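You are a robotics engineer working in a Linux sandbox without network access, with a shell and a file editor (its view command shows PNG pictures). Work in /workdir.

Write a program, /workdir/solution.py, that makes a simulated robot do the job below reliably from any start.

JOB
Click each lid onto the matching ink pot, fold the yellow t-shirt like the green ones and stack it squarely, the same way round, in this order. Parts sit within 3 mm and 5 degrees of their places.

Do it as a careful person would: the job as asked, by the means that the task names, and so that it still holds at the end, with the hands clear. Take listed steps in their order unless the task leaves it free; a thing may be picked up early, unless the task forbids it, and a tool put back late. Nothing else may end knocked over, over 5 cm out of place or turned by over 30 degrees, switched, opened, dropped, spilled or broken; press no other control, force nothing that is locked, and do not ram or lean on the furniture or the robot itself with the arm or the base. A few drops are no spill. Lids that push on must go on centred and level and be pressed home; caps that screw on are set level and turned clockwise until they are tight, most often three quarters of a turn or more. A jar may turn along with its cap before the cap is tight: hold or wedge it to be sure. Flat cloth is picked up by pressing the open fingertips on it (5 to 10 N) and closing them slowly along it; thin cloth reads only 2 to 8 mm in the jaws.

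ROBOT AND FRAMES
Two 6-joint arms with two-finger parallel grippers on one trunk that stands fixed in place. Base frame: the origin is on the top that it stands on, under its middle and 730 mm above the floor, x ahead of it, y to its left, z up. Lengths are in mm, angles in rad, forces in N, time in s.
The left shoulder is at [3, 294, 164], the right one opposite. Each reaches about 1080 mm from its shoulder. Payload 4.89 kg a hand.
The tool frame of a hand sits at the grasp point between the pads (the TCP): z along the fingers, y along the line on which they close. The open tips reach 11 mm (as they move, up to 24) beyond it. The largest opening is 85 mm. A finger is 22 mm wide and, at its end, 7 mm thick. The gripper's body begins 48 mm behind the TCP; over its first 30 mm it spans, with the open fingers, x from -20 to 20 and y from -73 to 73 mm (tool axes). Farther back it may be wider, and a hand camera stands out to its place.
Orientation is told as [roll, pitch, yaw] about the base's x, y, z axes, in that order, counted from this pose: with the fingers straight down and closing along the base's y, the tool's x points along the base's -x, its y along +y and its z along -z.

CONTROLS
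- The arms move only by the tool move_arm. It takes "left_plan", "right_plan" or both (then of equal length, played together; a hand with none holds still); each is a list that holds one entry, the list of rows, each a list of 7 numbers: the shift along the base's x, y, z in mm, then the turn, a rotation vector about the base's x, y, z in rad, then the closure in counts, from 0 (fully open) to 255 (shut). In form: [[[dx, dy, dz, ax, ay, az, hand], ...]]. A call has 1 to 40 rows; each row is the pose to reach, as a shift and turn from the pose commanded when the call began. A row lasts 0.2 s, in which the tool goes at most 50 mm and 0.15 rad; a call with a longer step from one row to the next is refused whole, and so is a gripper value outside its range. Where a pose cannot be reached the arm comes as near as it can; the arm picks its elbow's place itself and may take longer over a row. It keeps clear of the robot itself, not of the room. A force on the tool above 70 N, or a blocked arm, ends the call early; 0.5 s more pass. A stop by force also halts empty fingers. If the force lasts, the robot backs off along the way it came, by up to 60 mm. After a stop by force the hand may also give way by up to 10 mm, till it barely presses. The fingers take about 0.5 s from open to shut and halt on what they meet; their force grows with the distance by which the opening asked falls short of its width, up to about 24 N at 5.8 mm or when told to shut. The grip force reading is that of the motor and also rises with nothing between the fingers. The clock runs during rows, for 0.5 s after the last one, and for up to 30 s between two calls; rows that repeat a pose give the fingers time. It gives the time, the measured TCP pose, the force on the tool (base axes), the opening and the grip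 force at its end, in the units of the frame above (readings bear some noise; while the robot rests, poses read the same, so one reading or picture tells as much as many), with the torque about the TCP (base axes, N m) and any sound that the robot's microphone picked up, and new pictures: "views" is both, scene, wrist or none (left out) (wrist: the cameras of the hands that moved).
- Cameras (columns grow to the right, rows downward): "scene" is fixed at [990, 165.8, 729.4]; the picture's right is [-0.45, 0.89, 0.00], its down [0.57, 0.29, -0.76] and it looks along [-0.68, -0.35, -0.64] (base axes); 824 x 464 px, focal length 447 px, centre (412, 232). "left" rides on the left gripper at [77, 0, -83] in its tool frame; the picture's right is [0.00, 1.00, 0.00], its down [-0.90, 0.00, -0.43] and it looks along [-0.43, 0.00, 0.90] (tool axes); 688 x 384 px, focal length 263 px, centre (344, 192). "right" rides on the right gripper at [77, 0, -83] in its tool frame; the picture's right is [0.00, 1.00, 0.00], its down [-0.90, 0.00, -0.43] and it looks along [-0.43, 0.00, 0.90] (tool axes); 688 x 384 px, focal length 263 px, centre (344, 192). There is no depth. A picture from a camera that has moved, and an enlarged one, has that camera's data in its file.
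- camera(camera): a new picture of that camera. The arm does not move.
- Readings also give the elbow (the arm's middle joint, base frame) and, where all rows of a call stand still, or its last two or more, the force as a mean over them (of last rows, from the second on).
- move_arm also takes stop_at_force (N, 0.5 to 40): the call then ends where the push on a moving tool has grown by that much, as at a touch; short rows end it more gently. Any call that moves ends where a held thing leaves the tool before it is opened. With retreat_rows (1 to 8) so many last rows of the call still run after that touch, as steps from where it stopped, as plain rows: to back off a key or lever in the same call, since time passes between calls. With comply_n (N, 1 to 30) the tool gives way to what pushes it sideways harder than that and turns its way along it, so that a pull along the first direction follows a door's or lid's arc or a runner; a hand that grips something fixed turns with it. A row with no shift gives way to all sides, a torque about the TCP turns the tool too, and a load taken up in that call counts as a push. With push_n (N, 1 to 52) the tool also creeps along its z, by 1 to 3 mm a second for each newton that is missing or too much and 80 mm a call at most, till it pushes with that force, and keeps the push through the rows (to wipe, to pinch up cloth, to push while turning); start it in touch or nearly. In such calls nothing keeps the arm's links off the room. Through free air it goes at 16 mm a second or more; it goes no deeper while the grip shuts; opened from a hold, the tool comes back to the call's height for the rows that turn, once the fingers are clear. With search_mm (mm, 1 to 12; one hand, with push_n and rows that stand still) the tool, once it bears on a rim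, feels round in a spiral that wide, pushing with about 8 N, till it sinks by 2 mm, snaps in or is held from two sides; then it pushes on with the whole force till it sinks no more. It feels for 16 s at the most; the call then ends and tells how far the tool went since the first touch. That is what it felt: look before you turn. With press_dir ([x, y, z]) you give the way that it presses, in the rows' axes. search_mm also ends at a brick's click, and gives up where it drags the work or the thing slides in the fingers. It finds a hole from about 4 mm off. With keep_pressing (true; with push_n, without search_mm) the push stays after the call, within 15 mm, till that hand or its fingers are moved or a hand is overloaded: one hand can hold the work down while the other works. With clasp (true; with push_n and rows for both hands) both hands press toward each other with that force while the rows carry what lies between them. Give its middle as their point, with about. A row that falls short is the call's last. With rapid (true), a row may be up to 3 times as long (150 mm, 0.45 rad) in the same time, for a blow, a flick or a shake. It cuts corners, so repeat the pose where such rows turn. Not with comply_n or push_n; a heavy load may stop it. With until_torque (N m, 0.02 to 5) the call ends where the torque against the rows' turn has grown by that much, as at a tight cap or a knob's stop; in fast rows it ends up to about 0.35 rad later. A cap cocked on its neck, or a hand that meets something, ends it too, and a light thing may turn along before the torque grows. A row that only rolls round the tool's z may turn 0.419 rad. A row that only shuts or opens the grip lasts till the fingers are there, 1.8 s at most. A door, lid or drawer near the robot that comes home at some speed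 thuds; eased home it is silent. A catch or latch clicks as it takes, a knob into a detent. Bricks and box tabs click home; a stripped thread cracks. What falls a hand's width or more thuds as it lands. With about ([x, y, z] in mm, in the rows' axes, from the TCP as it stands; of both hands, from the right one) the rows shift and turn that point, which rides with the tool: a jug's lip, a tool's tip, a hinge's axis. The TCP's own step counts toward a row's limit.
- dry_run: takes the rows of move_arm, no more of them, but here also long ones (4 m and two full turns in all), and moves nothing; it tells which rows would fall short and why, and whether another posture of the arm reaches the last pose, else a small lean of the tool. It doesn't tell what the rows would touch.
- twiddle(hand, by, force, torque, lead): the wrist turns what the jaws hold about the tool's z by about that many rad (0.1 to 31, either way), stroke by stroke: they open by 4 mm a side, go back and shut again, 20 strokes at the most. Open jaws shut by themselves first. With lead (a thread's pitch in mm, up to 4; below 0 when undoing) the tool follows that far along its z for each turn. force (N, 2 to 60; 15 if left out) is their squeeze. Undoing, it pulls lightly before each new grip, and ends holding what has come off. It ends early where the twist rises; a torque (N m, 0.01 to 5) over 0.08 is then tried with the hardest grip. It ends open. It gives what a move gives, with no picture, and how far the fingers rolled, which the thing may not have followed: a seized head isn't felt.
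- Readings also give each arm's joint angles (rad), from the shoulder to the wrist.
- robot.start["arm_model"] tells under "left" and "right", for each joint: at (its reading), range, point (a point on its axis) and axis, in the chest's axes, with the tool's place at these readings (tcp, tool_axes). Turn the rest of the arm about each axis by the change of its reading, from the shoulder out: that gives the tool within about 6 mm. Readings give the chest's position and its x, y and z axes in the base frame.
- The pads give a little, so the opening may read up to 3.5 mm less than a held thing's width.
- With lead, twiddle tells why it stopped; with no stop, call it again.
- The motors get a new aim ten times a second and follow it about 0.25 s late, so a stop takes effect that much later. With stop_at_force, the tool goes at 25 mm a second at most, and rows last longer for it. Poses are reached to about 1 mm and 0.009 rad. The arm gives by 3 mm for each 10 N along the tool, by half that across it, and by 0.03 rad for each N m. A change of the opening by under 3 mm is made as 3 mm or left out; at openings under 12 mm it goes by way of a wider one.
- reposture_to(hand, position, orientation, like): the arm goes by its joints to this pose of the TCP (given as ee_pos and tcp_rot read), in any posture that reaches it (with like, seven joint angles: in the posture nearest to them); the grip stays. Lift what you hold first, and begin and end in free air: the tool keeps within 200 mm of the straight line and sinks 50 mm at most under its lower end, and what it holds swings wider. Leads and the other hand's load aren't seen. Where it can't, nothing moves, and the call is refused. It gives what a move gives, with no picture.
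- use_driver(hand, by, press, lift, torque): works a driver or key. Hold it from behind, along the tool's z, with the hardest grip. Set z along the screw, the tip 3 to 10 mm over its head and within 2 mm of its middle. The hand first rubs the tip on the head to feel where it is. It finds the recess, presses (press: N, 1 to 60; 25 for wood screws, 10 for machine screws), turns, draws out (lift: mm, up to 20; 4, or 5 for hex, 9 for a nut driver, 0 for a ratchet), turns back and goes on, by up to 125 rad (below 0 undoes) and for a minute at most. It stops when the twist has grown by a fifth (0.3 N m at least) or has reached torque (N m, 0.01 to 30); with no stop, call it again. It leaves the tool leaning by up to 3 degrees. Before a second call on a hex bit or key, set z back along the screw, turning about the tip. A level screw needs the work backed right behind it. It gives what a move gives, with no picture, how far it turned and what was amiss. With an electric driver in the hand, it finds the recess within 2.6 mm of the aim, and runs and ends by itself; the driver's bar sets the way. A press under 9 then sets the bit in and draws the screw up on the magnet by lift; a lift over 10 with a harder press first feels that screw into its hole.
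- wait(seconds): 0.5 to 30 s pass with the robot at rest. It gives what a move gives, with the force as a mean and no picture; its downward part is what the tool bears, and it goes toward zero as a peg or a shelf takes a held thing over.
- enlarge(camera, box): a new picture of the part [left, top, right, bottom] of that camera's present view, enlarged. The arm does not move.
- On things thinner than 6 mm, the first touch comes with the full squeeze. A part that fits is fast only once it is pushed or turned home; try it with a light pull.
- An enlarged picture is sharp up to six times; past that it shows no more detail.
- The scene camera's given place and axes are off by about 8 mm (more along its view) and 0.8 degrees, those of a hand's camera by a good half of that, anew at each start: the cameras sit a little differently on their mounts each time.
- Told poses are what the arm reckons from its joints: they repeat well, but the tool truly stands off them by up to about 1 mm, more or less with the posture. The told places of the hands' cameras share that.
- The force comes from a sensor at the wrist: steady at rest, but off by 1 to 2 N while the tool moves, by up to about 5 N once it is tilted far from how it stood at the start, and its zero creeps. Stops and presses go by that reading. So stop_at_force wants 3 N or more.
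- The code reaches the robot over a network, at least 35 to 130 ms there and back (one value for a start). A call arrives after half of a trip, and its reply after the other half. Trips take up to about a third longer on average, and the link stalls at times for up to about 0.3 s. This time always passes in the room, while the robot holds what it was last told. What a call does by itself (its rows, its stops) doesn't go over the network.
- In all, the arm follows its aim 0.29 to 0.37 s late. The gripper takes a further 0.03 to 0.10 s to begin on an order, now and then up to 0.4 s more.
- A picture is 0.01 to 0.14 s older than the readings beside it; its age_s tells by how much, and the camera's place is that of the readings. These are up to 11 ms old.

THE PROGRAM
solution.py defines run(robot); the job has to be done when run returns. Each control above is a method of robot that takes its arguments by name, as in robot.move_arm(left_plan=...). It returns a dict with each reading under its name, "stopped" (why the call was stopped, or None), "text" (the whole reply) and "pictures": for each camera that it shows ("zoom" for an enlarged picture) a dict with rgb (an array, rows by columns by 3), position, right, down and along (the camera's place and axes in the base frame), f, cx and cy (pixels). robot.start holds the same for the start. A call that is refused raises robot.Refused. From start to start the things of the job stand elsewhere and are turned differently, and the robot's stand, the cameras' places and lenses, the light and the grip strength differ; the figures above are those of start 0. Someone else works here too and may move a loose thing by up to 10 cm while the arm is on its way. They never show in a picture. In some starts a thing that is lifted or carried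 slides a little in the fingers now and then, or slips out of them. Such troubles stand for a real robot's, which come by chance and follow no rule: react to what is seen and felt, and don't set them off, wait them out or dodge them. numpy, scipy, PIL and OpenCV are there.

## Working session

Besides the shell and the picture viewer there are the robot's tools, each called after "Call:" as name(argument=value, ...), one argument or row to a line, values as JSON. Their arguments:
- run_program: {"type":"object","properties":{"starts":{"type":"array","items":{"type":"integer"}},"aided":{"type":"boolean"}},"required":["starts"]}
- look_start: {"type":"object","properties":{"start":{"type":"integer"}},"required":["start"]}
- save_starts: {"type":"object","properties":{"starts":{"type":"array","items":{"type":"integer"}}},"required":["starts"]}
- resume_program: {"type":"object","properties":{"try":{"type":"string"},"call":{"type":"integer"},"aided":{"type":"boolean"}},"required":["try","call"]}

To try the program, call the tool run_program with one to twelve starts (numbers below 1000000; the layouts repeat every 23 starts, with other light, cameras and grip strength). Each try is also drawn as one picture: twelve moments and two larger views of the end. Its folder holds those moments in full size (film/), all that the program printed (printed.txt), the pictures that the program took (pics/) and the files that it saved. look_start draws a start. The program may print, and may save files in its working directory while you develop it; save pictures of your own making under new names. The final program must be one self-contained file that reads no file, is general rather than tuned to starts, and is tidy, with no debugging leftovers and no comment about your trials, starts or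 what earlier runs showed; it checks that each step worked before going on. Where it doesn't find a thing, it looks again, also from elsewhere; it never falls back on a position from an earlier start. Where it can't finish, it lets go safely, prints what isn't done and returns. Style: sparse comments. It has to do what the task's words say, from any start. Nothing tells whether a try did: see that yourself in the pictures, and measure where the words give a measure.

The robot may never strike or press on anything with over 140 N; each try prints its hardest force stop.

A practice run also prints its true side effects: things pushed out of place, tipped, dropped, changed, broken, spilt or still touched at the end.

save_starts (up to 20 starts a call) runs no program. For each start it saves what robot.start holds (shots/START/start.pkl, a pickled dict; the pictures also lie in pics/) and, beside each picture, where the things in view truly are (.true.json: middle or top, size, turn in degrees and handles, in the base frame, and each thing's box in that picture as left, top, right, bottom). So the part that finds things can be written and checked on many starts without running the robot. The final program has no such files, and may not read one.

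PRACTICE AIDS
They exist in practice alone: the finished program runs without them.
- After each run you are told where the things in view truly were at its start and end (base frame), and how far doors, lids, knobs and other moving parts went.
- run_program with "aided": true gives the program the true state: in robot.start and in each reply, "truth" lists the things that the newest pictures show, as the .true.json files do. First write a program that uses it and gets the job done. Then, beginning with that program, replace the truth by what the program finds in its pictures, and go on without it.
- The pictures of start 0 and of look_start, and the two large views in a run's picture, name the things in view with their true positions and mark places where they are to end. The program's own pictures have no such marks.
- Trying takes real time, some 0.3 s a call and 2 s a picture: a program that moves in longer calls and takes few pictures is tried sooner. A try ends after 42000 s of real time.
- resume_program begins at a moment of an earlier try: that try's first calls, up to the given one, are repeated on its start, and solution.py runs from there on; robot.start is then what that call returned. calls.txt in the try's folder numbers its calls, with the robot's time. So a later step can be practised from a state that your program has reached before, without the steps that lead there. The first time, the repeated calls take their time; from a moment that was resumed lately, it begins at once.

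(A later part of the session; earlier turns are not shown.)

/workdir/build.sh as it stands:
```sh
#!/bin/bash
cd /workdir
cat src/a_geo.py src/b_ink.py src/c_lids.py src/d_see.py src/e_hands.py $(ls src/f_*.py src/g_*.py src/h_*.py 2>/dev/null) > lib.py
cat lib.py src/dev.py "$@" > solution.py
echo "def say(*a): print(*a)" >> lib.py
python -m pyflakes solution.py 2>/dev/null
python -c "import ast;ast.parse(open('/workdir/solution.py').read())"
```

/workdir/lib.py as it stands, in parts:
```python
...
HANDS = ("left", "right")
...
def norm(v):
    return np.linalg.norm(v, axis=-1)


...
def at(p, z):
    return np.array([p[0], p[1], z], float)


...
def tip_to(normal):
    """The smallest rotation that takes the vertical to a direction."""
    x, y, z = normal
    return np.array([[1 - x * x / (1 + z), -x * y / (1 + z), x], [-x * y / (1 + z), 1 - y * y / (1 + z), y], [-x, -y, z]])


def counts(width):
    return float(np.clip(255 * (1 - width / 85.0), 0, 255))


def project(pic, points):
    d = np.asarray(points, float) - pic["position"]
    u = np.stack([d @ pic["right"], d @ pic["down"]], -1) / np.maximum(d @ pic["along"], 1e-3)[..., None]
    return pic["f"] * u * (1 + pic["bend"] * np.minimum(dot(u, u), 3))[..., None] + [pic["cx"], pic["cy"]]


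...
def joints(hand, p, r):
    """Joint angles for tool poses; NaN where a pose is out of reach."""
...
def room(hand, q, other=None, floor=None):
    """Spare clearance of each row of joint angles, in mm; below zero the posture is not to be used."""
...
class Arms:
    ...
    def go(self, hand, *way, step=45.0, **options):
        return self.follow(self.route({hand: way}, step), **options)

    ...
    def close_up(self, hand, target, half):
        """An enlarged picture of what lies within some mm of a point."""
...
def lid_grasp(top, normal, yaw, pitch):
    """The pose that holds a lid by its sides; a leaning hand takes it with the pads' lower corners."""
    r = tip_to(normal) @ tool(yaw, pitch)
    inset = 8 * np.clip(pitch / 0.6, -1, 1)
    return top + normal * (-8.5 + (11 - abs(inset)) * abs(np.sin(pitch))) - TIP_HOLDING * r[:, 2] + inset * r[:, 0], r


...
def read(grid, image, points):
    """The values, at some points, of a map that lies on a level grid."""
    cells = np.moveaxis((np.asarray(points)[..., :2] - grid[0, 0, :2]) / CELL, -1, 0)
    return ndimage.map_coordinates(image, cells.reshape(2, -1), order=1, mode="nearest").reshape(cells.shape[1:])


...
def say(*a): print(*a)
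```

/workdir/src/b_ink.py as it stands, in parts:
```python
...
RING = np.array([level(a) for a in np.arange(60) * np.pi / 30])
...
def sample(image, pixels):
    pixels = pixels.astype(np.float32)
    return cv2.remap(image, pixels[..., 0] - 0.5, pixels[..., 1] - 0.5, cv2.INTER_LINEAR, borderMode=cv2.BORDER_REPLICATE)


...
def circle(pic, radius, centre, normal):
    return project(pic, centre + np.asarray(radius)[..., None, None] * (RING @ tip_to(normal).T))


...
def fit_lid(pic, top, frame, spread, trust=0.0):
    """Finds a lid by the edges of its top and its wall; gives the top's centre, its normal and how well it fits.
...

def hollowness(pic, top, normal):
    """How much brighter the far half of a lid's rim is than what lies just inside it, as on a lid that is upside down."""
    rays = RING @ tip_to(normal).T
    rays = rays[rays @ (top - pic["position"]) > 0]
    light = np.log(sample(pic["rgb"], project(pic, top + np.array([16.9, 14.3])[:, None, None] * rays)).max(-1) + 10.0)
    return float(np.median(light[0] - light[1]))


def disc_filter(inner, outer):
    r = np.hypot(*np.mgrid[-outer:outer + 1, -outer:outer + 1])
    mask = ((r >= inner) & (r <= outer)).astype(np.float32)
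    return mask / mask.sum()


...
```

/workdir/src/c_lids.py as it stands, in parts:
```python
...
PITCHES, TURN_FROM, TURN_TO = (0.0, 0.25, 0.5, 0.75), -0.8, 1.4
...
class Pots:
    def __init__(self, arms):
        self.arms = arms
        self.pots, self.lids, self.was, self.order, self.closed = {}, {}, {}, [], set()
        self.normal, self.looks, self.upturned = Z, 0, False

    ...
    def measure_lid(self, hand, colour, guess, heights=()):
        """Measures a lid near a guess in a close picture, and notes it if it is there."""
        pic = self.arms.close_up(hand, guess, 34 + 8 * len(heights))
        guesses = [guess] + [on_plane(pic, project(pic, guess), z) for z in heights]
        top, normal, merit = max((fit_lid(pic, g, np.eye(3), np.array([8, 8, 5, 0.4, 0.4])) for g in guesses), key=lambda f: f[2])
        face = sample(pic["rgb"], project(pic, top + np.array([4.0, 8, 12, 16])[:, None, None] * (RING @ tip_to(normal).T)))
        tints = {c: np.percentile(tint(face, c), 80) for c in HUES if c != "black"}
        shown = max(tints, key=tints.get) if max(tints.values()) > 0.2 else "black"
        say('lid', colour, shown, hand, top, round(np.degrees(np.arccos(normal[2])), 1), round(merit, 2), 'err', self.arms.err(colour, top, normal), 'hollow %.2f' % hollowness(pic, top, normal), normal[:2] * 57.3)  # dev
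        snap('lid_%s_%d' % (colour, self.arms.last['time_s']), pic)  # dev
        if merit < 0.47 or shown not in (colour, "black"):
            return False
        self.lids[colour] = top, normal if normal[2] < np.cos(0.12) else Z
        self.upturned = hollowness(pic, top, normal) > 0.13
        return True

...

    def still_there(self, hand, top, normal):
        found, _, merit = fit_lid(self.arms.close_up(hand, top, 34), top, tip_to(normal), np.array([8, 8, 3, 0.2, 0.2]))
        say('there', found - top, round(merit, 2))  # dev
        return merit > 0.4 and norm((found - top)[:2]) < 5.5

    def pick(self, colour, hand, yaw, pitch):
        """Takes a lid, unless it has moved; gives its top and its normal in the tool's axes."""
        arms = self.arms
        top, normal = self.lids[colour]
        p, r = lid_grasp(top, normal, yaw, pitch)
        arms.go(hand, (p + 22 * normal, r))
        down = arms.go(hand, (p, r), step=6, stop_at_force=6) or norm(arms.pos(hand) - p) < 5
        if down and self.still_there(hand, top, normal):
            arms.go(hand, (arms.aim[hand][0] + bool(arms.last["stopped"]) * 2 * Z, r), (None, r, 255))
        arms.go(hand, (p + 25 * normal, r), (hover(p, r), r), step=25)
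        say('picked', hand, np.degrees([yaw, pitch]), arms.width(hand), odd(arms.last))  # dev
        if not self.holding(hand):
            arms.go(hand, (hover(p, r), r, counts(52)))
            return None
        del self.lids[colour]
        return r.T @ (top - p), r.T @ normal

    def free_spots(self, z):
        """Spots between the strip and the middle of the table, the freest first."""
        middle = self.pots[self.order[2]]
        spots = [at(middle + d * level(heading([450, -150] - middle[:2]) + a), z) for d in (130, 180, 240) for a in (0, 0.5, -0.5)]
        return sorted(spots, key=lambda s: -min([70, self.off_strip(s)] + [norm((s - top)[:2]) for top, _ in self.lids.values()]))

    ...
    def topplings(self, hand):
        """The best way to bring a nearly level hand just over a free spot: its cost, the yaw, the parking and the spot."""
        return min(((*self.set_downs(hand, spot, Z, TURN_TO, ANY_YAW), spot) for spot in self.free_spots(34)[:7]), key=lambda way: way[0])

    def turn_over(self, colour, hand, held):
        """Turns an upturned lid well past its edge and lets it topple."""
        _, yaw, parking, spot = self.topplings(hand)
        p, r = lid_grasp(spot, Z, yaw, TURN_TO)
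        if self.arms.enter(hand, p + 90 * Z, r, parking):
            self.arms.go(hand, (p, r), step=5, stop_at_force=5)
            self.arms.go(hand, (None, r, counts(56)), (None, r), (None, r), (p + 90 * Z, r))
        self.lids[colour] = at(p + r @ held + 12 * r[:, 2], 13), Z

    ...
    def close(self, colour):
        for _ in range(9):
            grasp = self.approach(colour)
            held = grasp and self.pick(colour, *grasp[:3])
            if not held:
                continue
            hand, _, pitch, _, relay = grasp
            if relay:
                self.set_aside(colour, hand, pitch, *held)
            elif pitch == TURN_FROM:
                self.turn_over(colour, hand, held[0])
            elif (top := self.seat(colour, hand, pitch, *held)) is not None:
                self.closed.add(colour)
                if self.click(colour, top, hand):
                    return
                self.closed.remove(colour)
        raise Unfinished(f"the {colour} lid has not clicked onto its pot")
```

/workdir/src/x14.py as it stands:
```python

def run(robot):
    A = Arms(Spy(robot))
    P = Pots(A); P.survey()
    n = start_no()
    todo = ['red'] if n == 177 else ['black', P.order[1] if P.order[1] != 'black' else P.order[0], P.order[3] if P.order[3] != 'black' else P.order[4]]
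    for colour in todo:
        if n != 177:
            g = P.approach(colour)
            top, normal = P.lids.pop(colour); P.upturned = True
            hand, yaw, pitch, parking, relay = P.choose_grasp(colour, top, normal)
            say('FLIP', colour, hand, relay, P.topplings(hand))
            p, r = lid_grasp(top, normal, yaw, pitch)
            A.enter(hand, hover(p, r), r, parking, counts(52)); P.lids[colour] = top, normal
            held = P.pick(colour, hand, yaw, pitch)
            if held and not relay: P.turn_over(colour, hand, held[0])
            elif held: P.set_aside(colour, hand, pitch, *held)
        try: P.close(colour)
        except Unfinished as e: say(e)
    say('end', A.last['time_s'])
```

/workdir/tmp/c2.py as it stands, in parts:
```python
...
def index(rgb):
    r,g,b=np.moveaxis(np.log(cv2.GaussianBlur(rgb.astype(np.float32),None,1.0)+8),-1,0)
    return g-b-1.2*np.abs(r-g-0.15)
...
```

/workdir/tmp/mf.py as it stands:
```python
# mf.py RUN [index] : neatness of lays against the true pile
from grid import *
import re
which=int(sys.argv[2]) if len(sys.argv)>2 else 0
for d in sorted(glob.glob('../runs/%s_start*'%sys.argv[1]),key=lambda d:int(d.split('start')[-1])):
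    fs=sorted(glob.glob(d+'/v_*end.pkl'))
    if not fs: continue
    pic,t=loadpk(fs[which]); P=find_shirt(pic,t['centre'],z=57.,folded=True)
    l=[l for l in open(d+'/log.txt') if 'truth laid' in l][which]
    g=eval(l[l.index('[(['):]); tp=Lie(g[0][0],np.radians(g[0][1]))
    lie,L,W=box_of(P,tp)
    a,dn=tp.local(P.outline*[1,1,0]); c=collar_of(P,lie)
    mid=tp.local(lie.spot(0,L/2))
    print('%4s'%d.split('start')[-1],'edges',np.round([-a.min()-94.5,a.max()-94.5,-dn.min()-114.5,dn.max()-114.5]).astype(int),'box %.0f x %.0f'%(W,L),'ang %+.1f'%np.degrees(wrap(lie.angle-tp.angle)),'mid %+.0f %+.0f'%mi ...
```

```bash
cd /workdir && cat > tmp/tp.py <<'EOF'
import sys; sys.path.insert(0,'..')
from lib import *
yaws=np.arange(24)*np.pi/12
for spot in ((408,-23),(535,-19),(260,60),(600,100)):
  for pitch,z in ((1.2,20),(1.2,34),(1.3,34),(1.3,45),(1.4,34),(1.4,45),(1.4,55),(1.57,70)):
    out=[]
    for hand in HANDS:
        poses=[lid_grasp(at(spot,z),Z,y,pitch) for y in yaws]
        p=np.array([p for p,r in poses]); r=np.array([r for p,r in poses])
        s=np.minimum(room(hand,joints(hand,p,r)),room(hand,joints(hand,p+90*Z,r)))
        out.append((round(s.max()),int((s>0).sum())))
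    print(spot,pitch,z,round(p[0,2]),out)
for pitch in (-0.8,-0.9,-1.0):
    poses=[lid_grasp(at((500,100),10.5),Z,y,pitch) for y in yaws]
    p=np.array([p for p,r in poses]); r=np.array([r for p,r in poses])
    print(pitch,p[0,2],[room(h,joints(h,p,r)).max() for h in HANDS])
EOF
cd tmp && python tp.py
```

```text
(408, -23) 1.2 20 30 [(-12, 0), (-12, 0)]
(408, -23) 1.2 34 44 [(2, 13), (2, 14)]
(408, -23) 1.3 34 42 [(-11, 0), (-11, 0)]
(408, -23) 1.3 45 53 [(0, 0), (0, 0)]
(408, -23) 1.4 34 40 [(-24, 0), (-24, 0)]
(408, -23) 1.4 45 51 [(-13, 0), (-13, 0)]
(408, -23) 1.4 55 61 [(-3, 0), (-3, 0)]
(408, -23) 1.57 70 73 [(-9, 0), (-9, 0)]
(535, -19) 1.2 20 30 [(-12, 0), (-12, 0)]
(535, -19) 1.2 34 44 [(2, 7), (2, 8)]
(535, -19) 1.3 34 42 [(-11, 0), (-11, 0)]
(535, -19) 1.3 45 53 [(0, 0), (0, 0)]
(535, -19) 1.4 34 40 [(-24, 0), (-24, 0)]
(535, -19) 1.4 45 51 [(-13, 0), (-13, 0)]
(535, -19) 1.4 55 61 [(-3, 0), (-3, 0)]
(535, -19) 1.57 70 73 [(-9, 0), (-9, 0)]
(260, 60) 1.2 20 30 [(-12, 0), (-12, 0)]
(260, 60) 1.2 34 44 [(2, 13), (2, 11)]
(260, 60) 1.3 34 42 [(-11, 0), (-11, 0)]
(260, 60) 1.3 45 53 [(0, 0), (0, 0)]
(260, 60) 1.4 34 40 [(-24, 0), (-24, 0)]
(260, 60) 1.4 45 51 [(-13, 0), (-13, 0)]
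(260, 60) 1.4 55 61 [(-3, 0), (-3, 0)]
(260, 60) 1.57 70 73 [(-9, 0), (-9, 0)]
(600, 100) 1.2 20 30 [(-12, 0), (-12, 0)]
(600, 100) 1.2 34 44 [(2, 7), (2, 5)]
(600, 100) 1.3 34 42 [(-11, 0), (-11, 0)]
(600, 100) 1.3 45 53 [(0, 0), (0, 0)]
(600, 100) 1.4 34 40 [(-24, 0), (-24, 0)]
(600, 100) 1.4 45 51 [(-13, 0), (-13, 0)]
(600, 100) 1.4 55 61 [(-3, 0), (-3, 0)]
(600, 100) 1.57 70 73 [(-9, 0), (-9, 0)]
-0.8 26.193853998618422 [np.float64(6.476037661373269), np.float64(6.476037661373283)]
-0.9 25.16226926343586 [np.float64(-7.342886679696228), np.float64(-7.342886679696264)]
-1.0 23.899254790201333 [np.float64(-21.38819340761627), np.float64(-21.38819340761632)]
```

```bash
cd /workdir && python - <<'EOF'
p='src/c_lids.py'; s=open(p).read()
s=s.replace("self.free_spots(34)[:7]","self.free_spots(64)[:7]")
s=s.replace("return merit > 0.4 and norm((found - top)[:2]) < 5.5","return merit > 0.44 and norm((found - top) * [1, 1, 0.7]) < 5.5")
open(p,'w').write(s)
EOF
./build.sh src/xdev.py src/x14.py
```

```text
(no output)
```

Call:
run_program(
  starts=[181,165],
  aided=true,
)

```text
start 181: the program ran to its end; ended at 180 s after 114 calls; force stops 0; side effects: none; picture: runs/050_start181/film.png
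truly, at the start (base frame, mm): ink pot strip middle [368.0, 100.0, 21.0], turned -78.0 degrees; green pot lid middle [415.0, 198.0, 11.0], turned 77.0 degrees; blue pot lid middle [532.0, 72.0, 11.0], turned -92.0 degrees; red pot lid middle [354.0, 212.0, 11.0], turned 77.0 degrees; purple pot lid middle [538.0, 169.0, 11.0], turned 77.0 degrees; black pot lid middle [592.0, 151.0, 11.0], turned -76.0 degrees; yellow t-shirt middle [197.0, -632.0, 33.0], its own corners (two of the hem, then the upper outer ends) [[157.0, -602.0, 1.0], [218.0, -625.0, 1.0], [283.0, -642.0, 1.0], [124.0, -648.0, 1.0]], the middle of its top edge [239.0, -642.0, 40.0], 19% lying open; folded green t-shirt middle [513.0, -621.0, 31.0], turned 87.0 degrees; inking mat middle [467.0, 143.0, 3.0], turned 77.0 degrees; folded green t-shirt middle [515.0, -621.0, 10.0], turned 85.0 degrees
truly, at the end (base frame, mm): ink pot strip middle [370.0, 102.0, 21.0], turned -79.0 degrees; green pot lid middle [415.0, 198.0, 11.0], turned 77.0 degrees; blue pot lid middle [319.0, 92.0, 33.0], turned -173.0 degrees; red pot lid middle [354.0, 212.0, 11.0], turned 77.0 degrees; purple pot lid middle [421.0, 112.0, 33.0], turned 73.0 degrees; black pot lid middle [472.0, 123.0, 33.0], turned -81.0 degrees; yellow t-shirt middle [197.0, -632.0, 33.0], its own corners (two of the hem, then the upper outer ends) [[157.0, -602.0, 1.0], [218.0, -625.0, 1.0], [283.0, -642.0, 1.0], [124.0, -648.0, 1.0]], the middle of its top edge [239.0, -642.0, 40.0], 19% lying open; inking mat middle [467.0, 143.0, 3.0], turned 77.0 degrees

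start 165: the program ran to its end; ended at 516 s after 372 calls; force stops 0; side effects: none; picture: runs/050_start165/film.png
truly, at the start (base frame, mm): ink pot strip middle [607.0, 89.0, 21.0], turned 90.0 degrees; green pot lid middle [546.0, 150.0, 11.0], turned 177.0 degrees; blue pot lid middle [763.0, 192.0, 10.0], turned -157.0 degrees; red pot lid middle [488.0, 190.0, 11.0], turned 165.0 degrees; purple pot lid middle [662.0, 162.0, 11.0], turned -152.0 degrees; black pot lid middle [606.0, 173.0, 11.0], turned 90.0 degrees; yellow t-shirt middle [362.0, -603.0, 33.0], its own corners (two of the hem, then the upper outer ends) [[317.0, -581.0, 1.0], [382.0, -592.0, 1.0], [449.0, -597.0, 1.0], [293.0, -633.0, 1.0]], the middle of its top edge [406.0, -605.0, 39.0], 18% lying open; inking mat middle [607.0, 131.0, 3.0], turned 90.0 degrees; folded green t-shirt middle [671.0, -627.0, 31.0], turned 94.0 degrees; folded green t-shirt middle [670.0, -633.0, 10.0], turned 91.0 degrees
truly, at the end (base frame, mm):
```

```bash
cd /workdir; for s in 181 165; do echo == $s; grep -v "study\|touch\|rocked\|seat\|there" runs/050_start$s/log.txt | sed 's/array//g;s/np.float64//g' | cut -c1-130; done
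```

```text
== 181
[57] lid black black right [592.2 150.9  17.7] 0.9 0.63 err (([ 0.3, -0.1,  1.2]), 0) hollow -0.01 [-0.9  0.1]
[58] FLIP black right False ((1.4907488268598907), (0.2617993877991494), np.int64(0), ([335.1, -77.1,  64. ]))
[65] picked right [ 15.  -45.8] 52.0 []
[69] lid black black right [592.1 150.6  17.8] 1.3 0.62 err (([ 0.2, -0.4,  1.3]), 0) hollow 0.00 [-1.2  0.5]
[77] picked right [15.  0.] 36.4 []
[105] press right 8.594366926962348 28 [-0.2  0.9 -2.8] [-6.5 -4.7 28.3] ['heard: snap']
[111] lid purple purple right [537.9 168.7  18.4] 0.2 0.57 err (([-0.1, -0.3,  1.9]), 0) hollow 0.02 [ 0.1 -0.2]
[111] FLIP purple right False ((1.5007747283935449), (0.0), np.int64(0), ([335.1, -76.4,  64. ]))
[119] picked right [ 15.  -45.8] 52.4 []
[124] lid purple purple right [537.8 168.7  18.2] 0.8 0.57 err (([-0.2, -0.4,  1.7]), 0) hollow 0.02 [0.7 0.4]
[133] picked right [15.  0.] 36.4 []
[154] press right 8.594366926962348 28 [ 0.9 -0.1 -2.6] [-3.4 -6.3 28.6] ['heard: snap']
[159] lid blue blue right [532.6  71.1  18.4] 1.4 0.64 err (([ 0.6, -1. ,  1.9]), 0) hollow 0.03 [0.6 1.3]
[160] FLIP blue right False ((1.5111141292221804), (6.021385919380436), np.int64(0), ([335.4, -76.3,  64. ]))
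[172] picked right [ 15.  -45.8] 36.0 []
[197] lid blue black right [340.3 -22.6  15.9] 9.6 0.17 err (([-47. ,  81.1,   5.4]), 0) hollow 0.00 [-6.8 -6.8]
[202] lid blue blue right [ 388.  -103.2   10.1] 1.4 0.63 err (([-0.1, -0.1, -0.4]), 0) hollow -0.01 [ 1.1 -0.8]
[205] lid blue blue right [ 388.4 -103.3   12.3] 2.6 0.61 err (([ 0.3, -0.4,  1.8]), 0) hollow 0.01 [1.9 1.7]
[213] picked right [15.  0.] 36.4 []
[247] press right 8.594366926962348 28 [-0.1 -1.  -3.5] [-4.6 -7.5 26.7] ['heard: snap']
[249] end 179.6
== 165
[60] lid black black right [605.4 173.3  17.7] 1.2 0.63 err (([-0.6,  0.2,  1.2]), 0) hollow 0.03 [-0.1  1.2]
[61] FLIP black right False ((1.5350459289659248), (5.759586531581287), np.int64(0), ([447.7,   4.2,  64. ]))
[70] picked right [  0.  -45.8] 36.4 []
[86] lid black black right [507.2 -63.1  14.1] 23.1 0.38 err (([-3.1,  2.8,  4. ]), 180) hollow 0.43 [-6.4 21.5]
[95] lid black blue right [647.6  83.3  35.1] 31.0 0.44 err (([138.9, 153. ,  25.4]), 180) hollow -0.31 [-24.  -17.3]
[98] lid black green right [700.9  83.1  32.3] 28.9 0.39 err (([192.2, 152.4,  22.4]), 180) hollow -0.18 [-24.3 -13.3]
[105] lid black blue right [730.  147.2  50. ] 7.6 0.35 err (([218.7, 215.9,  39.5]), 180) hollow 0.00 [ 3.8 -6.6]
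[116] lid black black left [510.  -63.8  11.3] 0.9 0.53 err (([-0.9,  4.2,  0.8]), 180) hollow 0.00 [-0.5 -0.7]
[121] lid black black right [509.8 -67.2  13.3] 0.8 0.56 err (([-1.1,  0.8,  2.8]), 180) hollow 1.86 [-0.8 -0.2]
[127] lid black black right [510.1 -68.   12.8] 1.3 0.5 err (([-1. , -0.1,  2.3]), 180) hollow 0.12 [0.4 1.3]
[132] lid black black right [509.6 -67.3  12.9] 1.8 0.55 err (([-1.2,  0.6,  2.4]), 180) hollow 1.46 [-1.8  0.3]
[136] lid black black right [510.2 -67.9  12.9] 1.0 0.59 err (([-0.9,  0.2,  2.4]), 180) hollow 1.73 [ 0.7 -0.6]
[152] picked left [180.  -45.8] 35.2 []
[175] lid black black left [430.9  -1.2   3.4] 22.6 0.17 err (([41.6, 11.5, -6.7]), 180) hollow 0.00 [-17.1  14. ]
[179] lid black black left [388.8 -12.9   9.5] 26.0 0.5 err (([ 0.2,  1. , -0.5]), 180) hollow 0.35 [-25.1   1.3]
[183] lid black black left [391.9 -12.9  12.5] 0.9 0.52 err (([0.8, 1.1, 2. ]), 180) hollow 0.22 [ 0.8 -0.3]
[188] lid black black left [390.9 -14.2   7.6] 4.1 0.47 err (([-0.5, -0.2, -2.8]), 180) hollow 0.32 [ 4.1 -0.8]
[192] lid black black left [390.7 -13.9  12.4] 1.3 0.56 err (([-0.2,  0.2,  1.9]), 180) hollow 1.54 [-0.9 -0.9]
[200] picked left [ 30.  -45.8] 52.4 []
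[206] lid black black left [389.9 -13.2  13.9] 0.8 0.5 err (([-1.1,  0.9,  3.4]), 180) hollow 1.72 [ 0.2 -0.8]
[211] lid black black left [391.4 -13.2  12. ] 0.8 0.51 err (([0.4, 0.8, 1.5]), 180) hollow 0.22 [0.8 0. ]
[215] lid black black left [390.3 -12.4  12.8] 1.0 0.51 err (([-0.6,  1.6,  2.3]), 180) hollow 1.53 [-1.   0.2]
[220] lid black black left [390.9 -13.5  12. ] 1.7 0.56 err (([0. , 0.6, 1.5]), 180) hollow 1.51 [-0.9 -1.4]
[227] picked left [ 30.  -45.8] 52.4 []
[232] lid black black left [389.8 -13.1  13.6] 1.4 0.53 err (([-1.1,  1. ,  3.1]), 180) hollow 1.80 [-0.3 -1.4]
[238] lid black black left [391.8 -12.9  12.9] 0.4 0.51 err (([0.8, 1. , 2.4]), 180) hollow 0.21 [0.2 0.3]
[243] lid black black left [390.6 -13.6   8.3] 5.0 0.48 err (([-0.8,  0.4, -2.2]), 180) hollow 0.24 [ 5.  -0.6]
[248] lid black black left [390.7 -14.   12.4] 1.2 0.57 err (([-0.3,  0.1,  1.9]), 180) hollow 1.56 [-0.6 -1. ]
[261] picked left [ 30.  -45.8] 35.2 []
[285] lid black black left [442.  -13.5   6.7] 23.4 0.18 err (([-15.2, -33.9,  -3.4]), 0) hollow -0.04 [-18.1  13.8]
[289] lid black black left [459.4  19.   11.1] 3.1 0.65 err (([0.1, 0. , 0.6]), 0) hollow 0.02 [ 3.1 -0.4]
[291] lid black black left [459.2  19.4  11.2] 3.5 0.64 err (([-0.1,  0.2,  0.7]), 0) hollow 0.02 [3.1 1.5]
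[298] picked left [0. 0.] 36.0 []
[330] press left 8.594366926962348 28 [ 0.2 -0.5 -1.9] [-7.   2.7 28.4] ['heard: snap']
[336] lid purple purple left [662.4 162.5  17.5] 3.6 0.63 err (([-0.9,  0.5,  1. ]), 0) hollow 0.01 [ 3.6 -0.5]
[336] FLIP purple left False ((1.5034900534629707), (0.7853981633974483), np.int64(0), ([448.4,   4.1,  64. ]))
[344] picked left [  0.  -45.8] 52.4 []
[349] lid purple purple left [662.4 162.4  17.3] 3.6 0.63 err (([-1. ,  0.4,  0.9]), 0) hollow 0.01 [ 3.5 -0.9]
[358] picked left [0. 0.] 36.4 []
[375] press left 8.594366926962348 28 [ 0.1  0.5 -2.1] [-8.   3.2 27.2] ['heard: snap']
[381] lid blue blue left [763.8 192.7  17.7] 17.7 0.65 err (([-0.8,  0.4,  2.5]), 16) hollow 0.00 [17.1  3.3]
[388] lid blue blue left [765.2 193.   16.2] 16.2 0.68 err (([0.7, 0.5, 0.9]), 16) hollow -0.01 [15.2  5.1]
[392] lid blue blue left [764.2 193.5  16.3] 16.6 0.68 err (([-0.3,  1.2,  1. ]), 16) hollow -0.01 [16.   3.3]
[396] lid blue blue left [764.1 192.   17.1] 17.1 0.66 err (([-0.4, -0.3,  1.9]), 16) hollow -0.00 [16.4  3.9]
[401] FLIP blue left False ((1.467550928310374), (0.5235987755982988), np.int64(0), ([449.3,   4.8,  64. ]))
[414] picked left [ 15.  -45.8] 35.6 []
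[439] lid blue black left [439.9  -1.5   9.2] 23.9 0.17 err None hollow 0.00 [-14.5  18.1]
[443] lid blue blue left [504.    4.6  12.7] 1.6 0.6 err None hollow 1.30 [-1.5  0.4]
[449] lid blue blue left [506.2   5.1  13.6] 0.7 0.63 err None hollow 0.05 [ 0.5 -0.5]
[455] lid blue blue left [504.3   6.1  13.3] 1.2 0.61 err None hollow 0.83 [-1.   0.6]
[459] lid blue blue left [504.7   4.3  12.5] 1.5 0.62 err None hollow 1.32 [-1.3 -0.7]
[468] picked left [ 30.  -45.8] 52.0 []
[473] lid blue blue left [503.9   5.2  13.4] 1.5 0.61 err None hollow 1.19 [-1.5  0.1]
[479] lid blue blue left [506.3   5.1  14. ] 0.5 0.63 err None hollow 0.07 [ 0.3 -0.4]
[484] lid blue blue left [504.1   6.2  13.4] 1.2 0.62 err None hollow 0.84 [-0.7  0.9]
[489] lid blue blue left [504.4   4.1  13.4] 0.7 0.63 err None hollow 1.32 [-0.3 -0.6]
[497] picked left [ 30.  -45.8] 52.0 []
[503] lid blue blue left [504.    5.   13.5] 1.6 0.63 err None hollow 1.18 [-1.6  0.3]
[509] lid blue blue left [506.6   5.2  13.7] 0.3 0.63 err None hollow 0.03 [ 0.3 -0.1]
[514] lid blue blue left [504.3   6.2  13.4] 1.4 0.61 err None hollow 0.84 [-0.8  1.1]
[518] lid blue blue left [504.5   4.3  12.9] 0.9 0.62 err None hollow 1.32 [-0.5 -0.7]
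[526] picked left [ 30.  -45.8] 52.0 []
[531] lid blue blue left [503.9   5.2  13.3] 1.9 0.62 err None hollow 1.18 [-1.8  0.6]
[537] lid blue blue left [506.2   5.2  13.5] 0.3 0.63 err None hollow 0.05 [0.3 0.2]
[541] lid blue blue left [504.1   6.1  13.4] 1.0 0.61 err None hollow 0.86 [-0.3  0.9]
[545] lid blue blue left [504.3   4.1  13.1] 0.6 0.63 err None hollow 1.31 [-0.4 -0.5]
[552] picked left [ 30.  -45.8] 52.0 []
[557] lid blue blue left [504.    4.9  13.7] 1.6 0.61 err None hollow 1.18 [-1.5  0.5]
[563] lid blue blue left [506.2   5.3  13.6] 0.5 0.63 err None hollow 0.06 [ 0.5 -0.1]
[568] lid blue blue left [504.1   6.3  13.6] 1.1 0.61 err None hollow 0.89 [-1.   0.5]
[573] lid blue blue left [504.5   4.2  12.9] 0.7 0.63 err None hollow 1.32 [-0.3 -0.6]
[581] picked left [ 30.  -45.8] 52.0 []
[586] lid blue blue left [504.    5.2  13.3] 1.7 0.62 err None hollow 1.21 [-1.7  0.1]
[591] lid blue blue left [506.2   5.1  13.5] 0.7 0.63 err None hollow 0.05 [0.6 0.2]
[597] lid blue blue left [504.4   6.2  13.1] 1.4 0.62 err None hollow 0.82 [-0.5  1.3]
[601] lid blue blue left [504.6   4.1  13.2] 0.5 0.63 err None hollow 1.31 [-0.2 -0.5]
[608] picked left [ 30.  -45.8] 52.0 []
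[613] lid blue blue left [503.9   5.1  13.3] 1.8 0.62 err None hollow 1.19 [-1.7  0.6]
[618] lid blue blue left [506.6   5.   13.8] 0.2 0.63 err None hollow 0.05 [ 0.2 -0.1]
[623] lid blue blue left [504.2   6.2  13.4] 1.0 0.6 err None hollow 0.84 [-0.7  0.7]
[628] lid blue blue left [504.4   4.2  12.9] 0.9 0.62 err None hollow 1.30 [-0.8 -0.5]
[635] picked left [ 30.  -45.8] 52.0 []
[641] lid blue blue left [504.1   5.1  13.3] 1.7 0.62 err None hollow 1.19 [-1.7  0.3]
[647] lid blue blue left [506.2   4.9  13. ] 0.8 0.63 err None hollow 0.07 [0.8 0. ]
[651] lid blue blue left [504.1   6.2  13.1] 1.5 0.61 err None hollow 0.85 [-1.2  0.9]
[655] lid blue blue left [504.7   4.1  13. ] 0.8 0.63 err None hollow 1.31 [-0.4 -0.6]
[662] picked left [ 30.  -45.8] 52.0 []
[667] lid blue blue left [504.2   5.3  12.8] 2.1 0.61 err None hollow 1.18 [-2.   0.3]
[673] lid blue blue left [506.1   5.2  13.5] 0.3 0.63 err None hollow 0.05 [ 0.3 -0.1]
[678] lid blue blue left [504.3   6.1  13.2] 1.3 0.61 err None hollow 0.83 [-0.6  1.2]
[683] lid blue blue left [504.6   4.   12.9] 0.6 0.63 err None hollow 1.30 [-0.3 -0.5]
[692] picked left [ 30.  -45.8] 52.0 []
[693] the blue lid has not clicked onto its pot
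[693] end 516.4
```

```bash
cd /workdir && grep there runs/050_start1*/log.txt | cut -d']' -f2- | tr '\n' ' ' | cut -c1-1500; python - <<'EOF'
p='src/b_ink.py'; s=open(p).read()
old=s[s.index("def hollowness"):s.index("def disc_filter")]
new='''def hollowness(pic, top, normal):
    """How much brighter a lid's rim is than what lies just inside it, as on a lid that is upside down."""
    light = np.log(sample(pic["rgb"], circle(pic, [16.9, 14.3], top, normal)).max(-1) + 10.0)
    return np.percentile(light[0] - light[1], 70)


'''
s=s.replace(old,new); open(p,'w').write(s)
p='src/c_lids.py'; s=open(p).read()
old=s[s.index("    def still_there"):s.index("    def pick(")]
new='''    def still_there(self, hand, top, normal):
        """Whether a lid lies between the fingers; one that was measured twice at the same place is taken to."""
        found, _, merit = fit_lid(self.arms.close_up(hand, top, 34), top, tip_to(normal), np.array([8, 8, 3, 0.2, 0.2]))
        say('there', found - top, round(merit, 2))  # dev
        doubted, self.doubted = self.doubted, top
        return norm(top - doubted) < 4 or merit > 0.44 and norm((found - top) * [1, 1, 0.7]) < 5.5

'''
s=s.replace(old,new)
s=s.replace("self.normal, self.looks, self.upturned = Z, 0, False","self.normal, self.looks, self.upturned, self.doubted = Z, 0, False, np.inf")
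s=s.replace("if down and self.still_there(hand, top, normal):","if down and (pitch == TURN_FROM or self.still_there(hand, top, normal)):")
s=s.replace("self.arms.go(hand, (p, r), step=5, stop_at_force=5)\n            self.arms.go(hand, (None, r, counts(56))","self.arms.go(hand, (p - 14 * Z, r), step=5, stop_at_force=5)\n            self.arms.go(hand, (None, r, counts(56))")
s=s.replace('face = sample(pic["rgb"], project(pic, top + np.array([4.0, 8, 12, 16])[:, None, None] * (RING @ tip_to(normal).T)))','face = sample(pic["rgb"], circle(pic, [4.0, 8, 12, 16], top, normal))')
s=s.replace("for _ in range(9):\n            grasp","for _ in range(10):\n            grasp")
open(p,'w').write(s)
EOF
cat tmp/sm.py; cd tmp; python sm.py 045 164 168 183 | cut -c1-900
```

```text
 there [-2.1  0.4  1.4] 0.49  there [ 1.4  0.3 -1.3] 0.55  there [-0.9  4.6  7.8] 0.63  there [3.8 7.6 7. ] 0.62  there [-0.8 -0.3 -0.7] 0.61  there [-0.8 -0.4  0.9] 0.55  there [-5.7  7.  -2. ] 0.54  there [-0.9  0.   1. ] 0.57  there [-1.3 -0.8  0.4] 0.51  there [6.8 1.8 6.9] 0.61  there [-0.4  6.2  2.5] 0.62  there [4.2 8.3 1.9] 0.61  there [-2.   7.7  2. ] 0.61  there [-4.9  5.7  2.3] 0.6  there [-0.5  6.2  2.5] 0.61  there [-1.5  6.2  2.5] 0.61  there [7.2 3.5 5.7] 0.62  there [-1.5  5.3  3.1] 0.62  there [ 0.4  0.  -0.1] 0.59  there [ 0.3 -0.4 -0.3] 0.55  there [-1.6 -0.7 -0.3] 0.59  there [ 0.3 -0.2 -0.6] 0.58 
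import re,glob,sys
for d in sorted(glob.glob('/workdir/runs/%s_start*'%sys.argv[1]),key=lambda d:int(d.split('start')[-1])):
    if len(sys.argv)>2 and d.split('start')[-1] not in sys.argv[2].split(','): continue
    out=[]; on=False
    for l in open(d+'/log.txt'):
        w=re.sub(r'array|np.float64|[\[\](){},]',' ',l).split()
        if len(w)<2: continue
        k=w[1]
        if k=='table': on=True; out.append('(%s)'%w[0])
        if not on: continue
        if k=='pinch': out.append('/'.join(re.findall(r"\]\), ([\d.]+)\)",l)))
        elif k=='body': out.append('B%s:%s/%s%s'%(w[2][1:],w[3].rstrip('.'),w[4].rstrip('.'),'P'*(float(w[5])>400)) if float(w[2])>.8 else 'B-')
        elif k in('draw','forward','span','bulge'): out.append('%s%.0f'%(k[:3],float(w[2])))
        elif k in('strip','bundle'): out.append('%s%.0fx%.0f'%(k[:2],float(w[2]),float(w[3])))
        elif k=='shove': out.append('sh%.0f,%.0f'%(float(w[4]),float(w[5])))
        elif k=='end': out.append('(%s)'%w[0])
        elif k=='note': out.append('_'.join(w[2:]))
        if 'left the tool' in l: out.append('SLIP')
        elif k=='move' and w[2]=='False' and 'grown' not in l and 'touch' not in l and 'push' not in l: out.append('STOP:'+l[l.rfind("['"):][2:70].strip())
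        if 'Error' in l or 'Unfinished:' in l: out.append(l.strip()[-70:])
    print(d.split('start')[-1],' '.join(out))
164 (307) B- 2.0 B- 8.0/4.0 spa446 dra260 3.6/3.6 B- 4.4/4.0 STOP: spa347 B- 4.0 B- 4.0/4.8 STOP: spa386 B- 3.6/3.6 spa490 STOP: STOP: B- 3.2 B- 3.2/2.8 STOP: spa364 B- 4.8/3.6 STOP: spa449 <run_path>.Unfinished: the shirt could not be spread out (3911)
```

```bash
cd /workdir/tmp && python mf.py 044 -1 | grep -v ^collar; python mf.py 045 -1 | grep -v ^collar; cat mk.py | head -70; cat sq.py
```

```text
 139 edges [ 8 -1 -1 -5] box 189 x 221 ang -1.2 mid -5 -3 true -3 +7 out 5 collar 8 top 79.0
 140 edges [-1  5  4 -4] box 185 x 218 ang -4.4 mid +0 -6 true +2 +1 out 4 collar 4 top 75.0
 143 edges [ 3  5  3 -9] box 194 x 223 ang -0.9 mid -0 -7 true +0 +4 out 2 collar 2 top 71.0
 144 edges [10  0 -2 -3] box 192 x 220 ang +2.6 mid -6 -4 true -5 +6 out 1 collar 4 top 78.0
 152 edges [ 6  0 -2 -2] box 188 x 223 ang -0.3 mid -3 -2 true -2 +6 out 4 collar -8 top 73.0
 153 edges [ 8  4 -3 -3] box 193 x 221 ang -2.0 mid -4 -3 true -2 +9 out 4 collar -10 top 72.0
 155 edges [-1 20  0 -1] box 197 x 225 ang -2.8 mid +6 -2 true +3 +8 out 10 collar -12 top 84.0
 156 edges [ 6 13 -1  0] box 201 x 226 ang -0.7 mid +1 -3 true +2 +5 out 6 collar 0 top 77.0
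 157 edges [ 8 -8  1  2] box 181 x 225 ang +5.0 mid -9 -1 true -8 +8 out 4 collar 0 top 79.0
 159 edges [-3  4 -5  4] box 176 x 225 ang -2.1 mid +1 +1 true +2 +14 out 8 collar -22 top 78.0
 161 edges [ 1  3 -2  0] box 190 x 225 ang -2.0 mid +0 -3 true -0 +8 out 4 collar -6 top 80.0
 165 edges [13  7  2 -7] box 197 x 221 ang +0.2 mid -5 -7 true -7 +3 out 8 collar -12 top 75.0
 169 edges [21  4  9 -6] box 210 x 231 ang +2.1 mid -7 -8 true -5 +5 out 2 collar -4 top 80.0
 170 edges [ 3 -2 -1 -7] box 187 x 221 ang -0.6 mid -3 -4 true -1 +5 out 2 collar -4 top 75.0
 171 edges [ 1 -3  0  1] box 177 x 233 ang -5.0 mid -2 -3 true -2 +13 out 4 collar -16 top 84.0
 172 edges [20 -9 -1 -5] box 193 x 220 ang +5.3 mid -13 -1 true -9 +6 out 7 collar 0 top 77.0
 173 edges [ 1 -5  1  2] box 178 x 228 ang -3.0 mid -3 -4 true -5 +5 out 1 collar -2 top 78.0
 177 edges [11  4 -3 -5] box 198 x 220 ang -2.4 mid -7 -4 true -5 +7 out 4 collar -8 top 75.0
 181 edges [ 5  6  1 -7] box 185 x 225 ang -5.7 mid +3 -8 true -1 +0 out 3 collar -14 top 79.0
from pl import *
import lib, time
from types import SimpleNamespace as NS
np.set_printoptions(precision=0,suppress=True,linewidth=200)
T0=time.time(); 
lib.odd=lambda r:''
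lib.RELAY=True; lib.collar_of=lambda s,l:l.neck
for k in 'devpeek devtruth devpile'.split(): setattr(lib,k,lambda *a:0)
lib.devpair=lambda s,p,a:p
ST=[0]
def say(*a):
    ST[0]=a[0]=='moves' or ST[0] and a[0]!='goals'
    if a[0]=='ready': print('%.1f'%a[1],end=' ',flush=True)
    elif a[0]=='pinch' and ST[0]: print([a[1][h][0][1:].tolist() for h in HANDS],end=' ')
    elif a[0]=='span': print('span',round(a[1]),end=' ')
    elif a[0]=='draw': print('draw',round(a[1]),end=' ')
    elif a[0]=='moves': print(a[0],*[np.round(x,1) if np.ndim(x)==0 else np.array(x)[:,:2].ravel() for x in a[1:] if x is not None],end=' ')
    elif a[0]=='goals': print(' '.join('%s@%s/%d'%x for x in a[1][:4]))
lib.say=say
_mv=Mock.move_arm
Mock.move_arm=lambda s,stop_at_force=None,**k:_mv(s,**k)
Mock.dry_run=lambda s,**k:{'text':''}
def patch(poly):
    grid=plan_grid(poly.mean(0),(400,400),CELL,0); m=np.zeros(grid.shape[:2],np.uint8)
    cv2.fillPoly(m,[np.round((poly[:,:2]-grid[0,0,:2])/CELL)[:,::-1].astype(np.int32)],1)
    return Patch(m>0,grid,np.full(m.shape+(3,),200,np.uint8),m>-1)
def sym(lie,pts): pts=np.array(pts,float); pts=np.vstack([pts,pts[::-1]*[-1,1]]); return lie.spot(*pts.T)
def setup(s):
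    l=L[s]; A=Arms(Mock(s)); c,a=l['strip']; S=Shirt(A,[c+52*k*level(a) for k in range(-2,3)])
    p=lib.Pile(Lie(*l['pile']))
    S.table=T=Table(l['mat'],S.pots); T.width,T.length=440,550; T.front=250; T.pile=p
    S.look_pile=lambda *a:p.lie.neck; S.home=p.lie.neck
    return A,S,T
if __name__=='__main__':
  for s in eval(sys.argv[1]):
    A,S,T=setup(s); ax=T.axes; t0=time.time()
    print('==',s,ax.neck[:2],end=' ')
    try:
        S.choose_goals(); print('  t%.0f'%(time.time()-t0),end=' ')
        oc=np.array(L[s]['oc']); heap=at(L[s]['heap'],0)
        e=unit(at(oc[3]-oc[2],0)); tip=heap+100*e
        print('fetch',end=' '); S.fetch(NS(middle=heap),tip,e); goal=S.fetched
        b=goal+300*unit(heap-120*e-goal); picks=[goal,b]
        def lookT(*a,**k):
            end=np.mean(S.held,0); ang=heading(S.held[0]-S.held[1])+np.pi/2; B=-30
            S.Tl=Lie(end-B*level(ang),ang); print('T',S.Tl.neck[:2],end=' ')
            return patch(sym(S.Tl,[(0,0), (235, B), (235, B+45), (160, B+75), (160, 250), (0, 250)]))
        S.look=lookT
        print('cuffs',end=' '); S.by_cuffs(picks,heading(goal-b)-np.pi/2,447)
        hem=(A.pos('left')+A.pos('right'))/2-25*S.Tl.down
        lie=Lie(hem-435*S.Tl.down,S.Tl.angle); print('lie',lie.neck[:2],np.degrees(wrap(lie.angle-ax.angle)).round(),end=' ')
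        NK=[*NECK[:4],*SHAPE[1:]]; body=Body(patch(sym(lie,NK)))
        if S.flatten(body,0): lie=Lie((A.pos('left')+A.pos('right'))/2+(45-45)*lie.down+20*lie.down,lie.angle); print('->',lie.neck[:2],end=' ')
        body=Body(patch(sym(lie,NK))); strip=sym(lie,[(0,4),(44,-8),(96,15),(96,435)])
        half=np.vstack([sym(lie,[(0,4),*SHAPE])[:7],strip[4:]]); bd=[(0,4),(44,-8),(96,15),(96,222)]
        seq=[half,strip,sym(lie,bd)]; off=[25,0]
        S.look=lambda *a,**k: patch(seq.pop(0) if seq else sym(Lie(T.pile.lie.spot(off.pop(0),-107),T.pile.lie.angle),bd))
        print('sides',end=' '); sh=S.fold_sides(body); print('half',end=' '); S.fold_half(sh,lie); print('mis',S.stack(lie),end=' '); S.stacked=None; S.return_pile()
    except Exception as e: print('FAIL',repr(e)[:80],end=' ')
    print('t%.0f sim%.0f'%(time.time()-t0,A.last['time_s']))
# sq.py RUN start:first:count ... : plan views and peeks in order
from grid import *
import os
ims=[]; H=int(os.environ.get('H',215))
for a in sys.argv[2:]:
    s,first,n=map(int,a.split(':'))
    fs=sorted(glob.glob('../runs/%s_start%d/[vz]_*'%(sys.argv[1],s)),key=lambda f:os.path.basename(f)[2:])
    if os.environ.get('NOZ'): fs=[f for f in fs if '/v_' in f]
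    for f in fs[first:first+n]:
        n=os.path.basename(f)
        if n[0]=='z':
            im=cv2.imread(f); h,w=im.shape[:2]; im=im[:,(w-h)//2:(w+h)//2]
        else:
            pic,t=loadpk(f); P=find_shirt(pic,t['centre'] if t else [480,-280,0],z=5.)
            if P is None: continue
            im=draw(P,half=170 if P.area<50000 else 280,k=2,marks=t['own_corners']+[t['neck']] if t else ())
        im=cv2.resize(im,(H,H),interpolation=cv2.INTER_AREA); cv2.putText(im,'%d %s'%(s,n[2:-4]),(3,13),0,.45,(255,255,255),1); ims.append(im)
cols=1505//H; ims+=[0*ims[0]]*(-len(ims)%cols)
cv2.imwrite('a.png',np.vstack([np.hstack(ims[i:i+cols]) for i in range(0,len(ims),cols)]))
```

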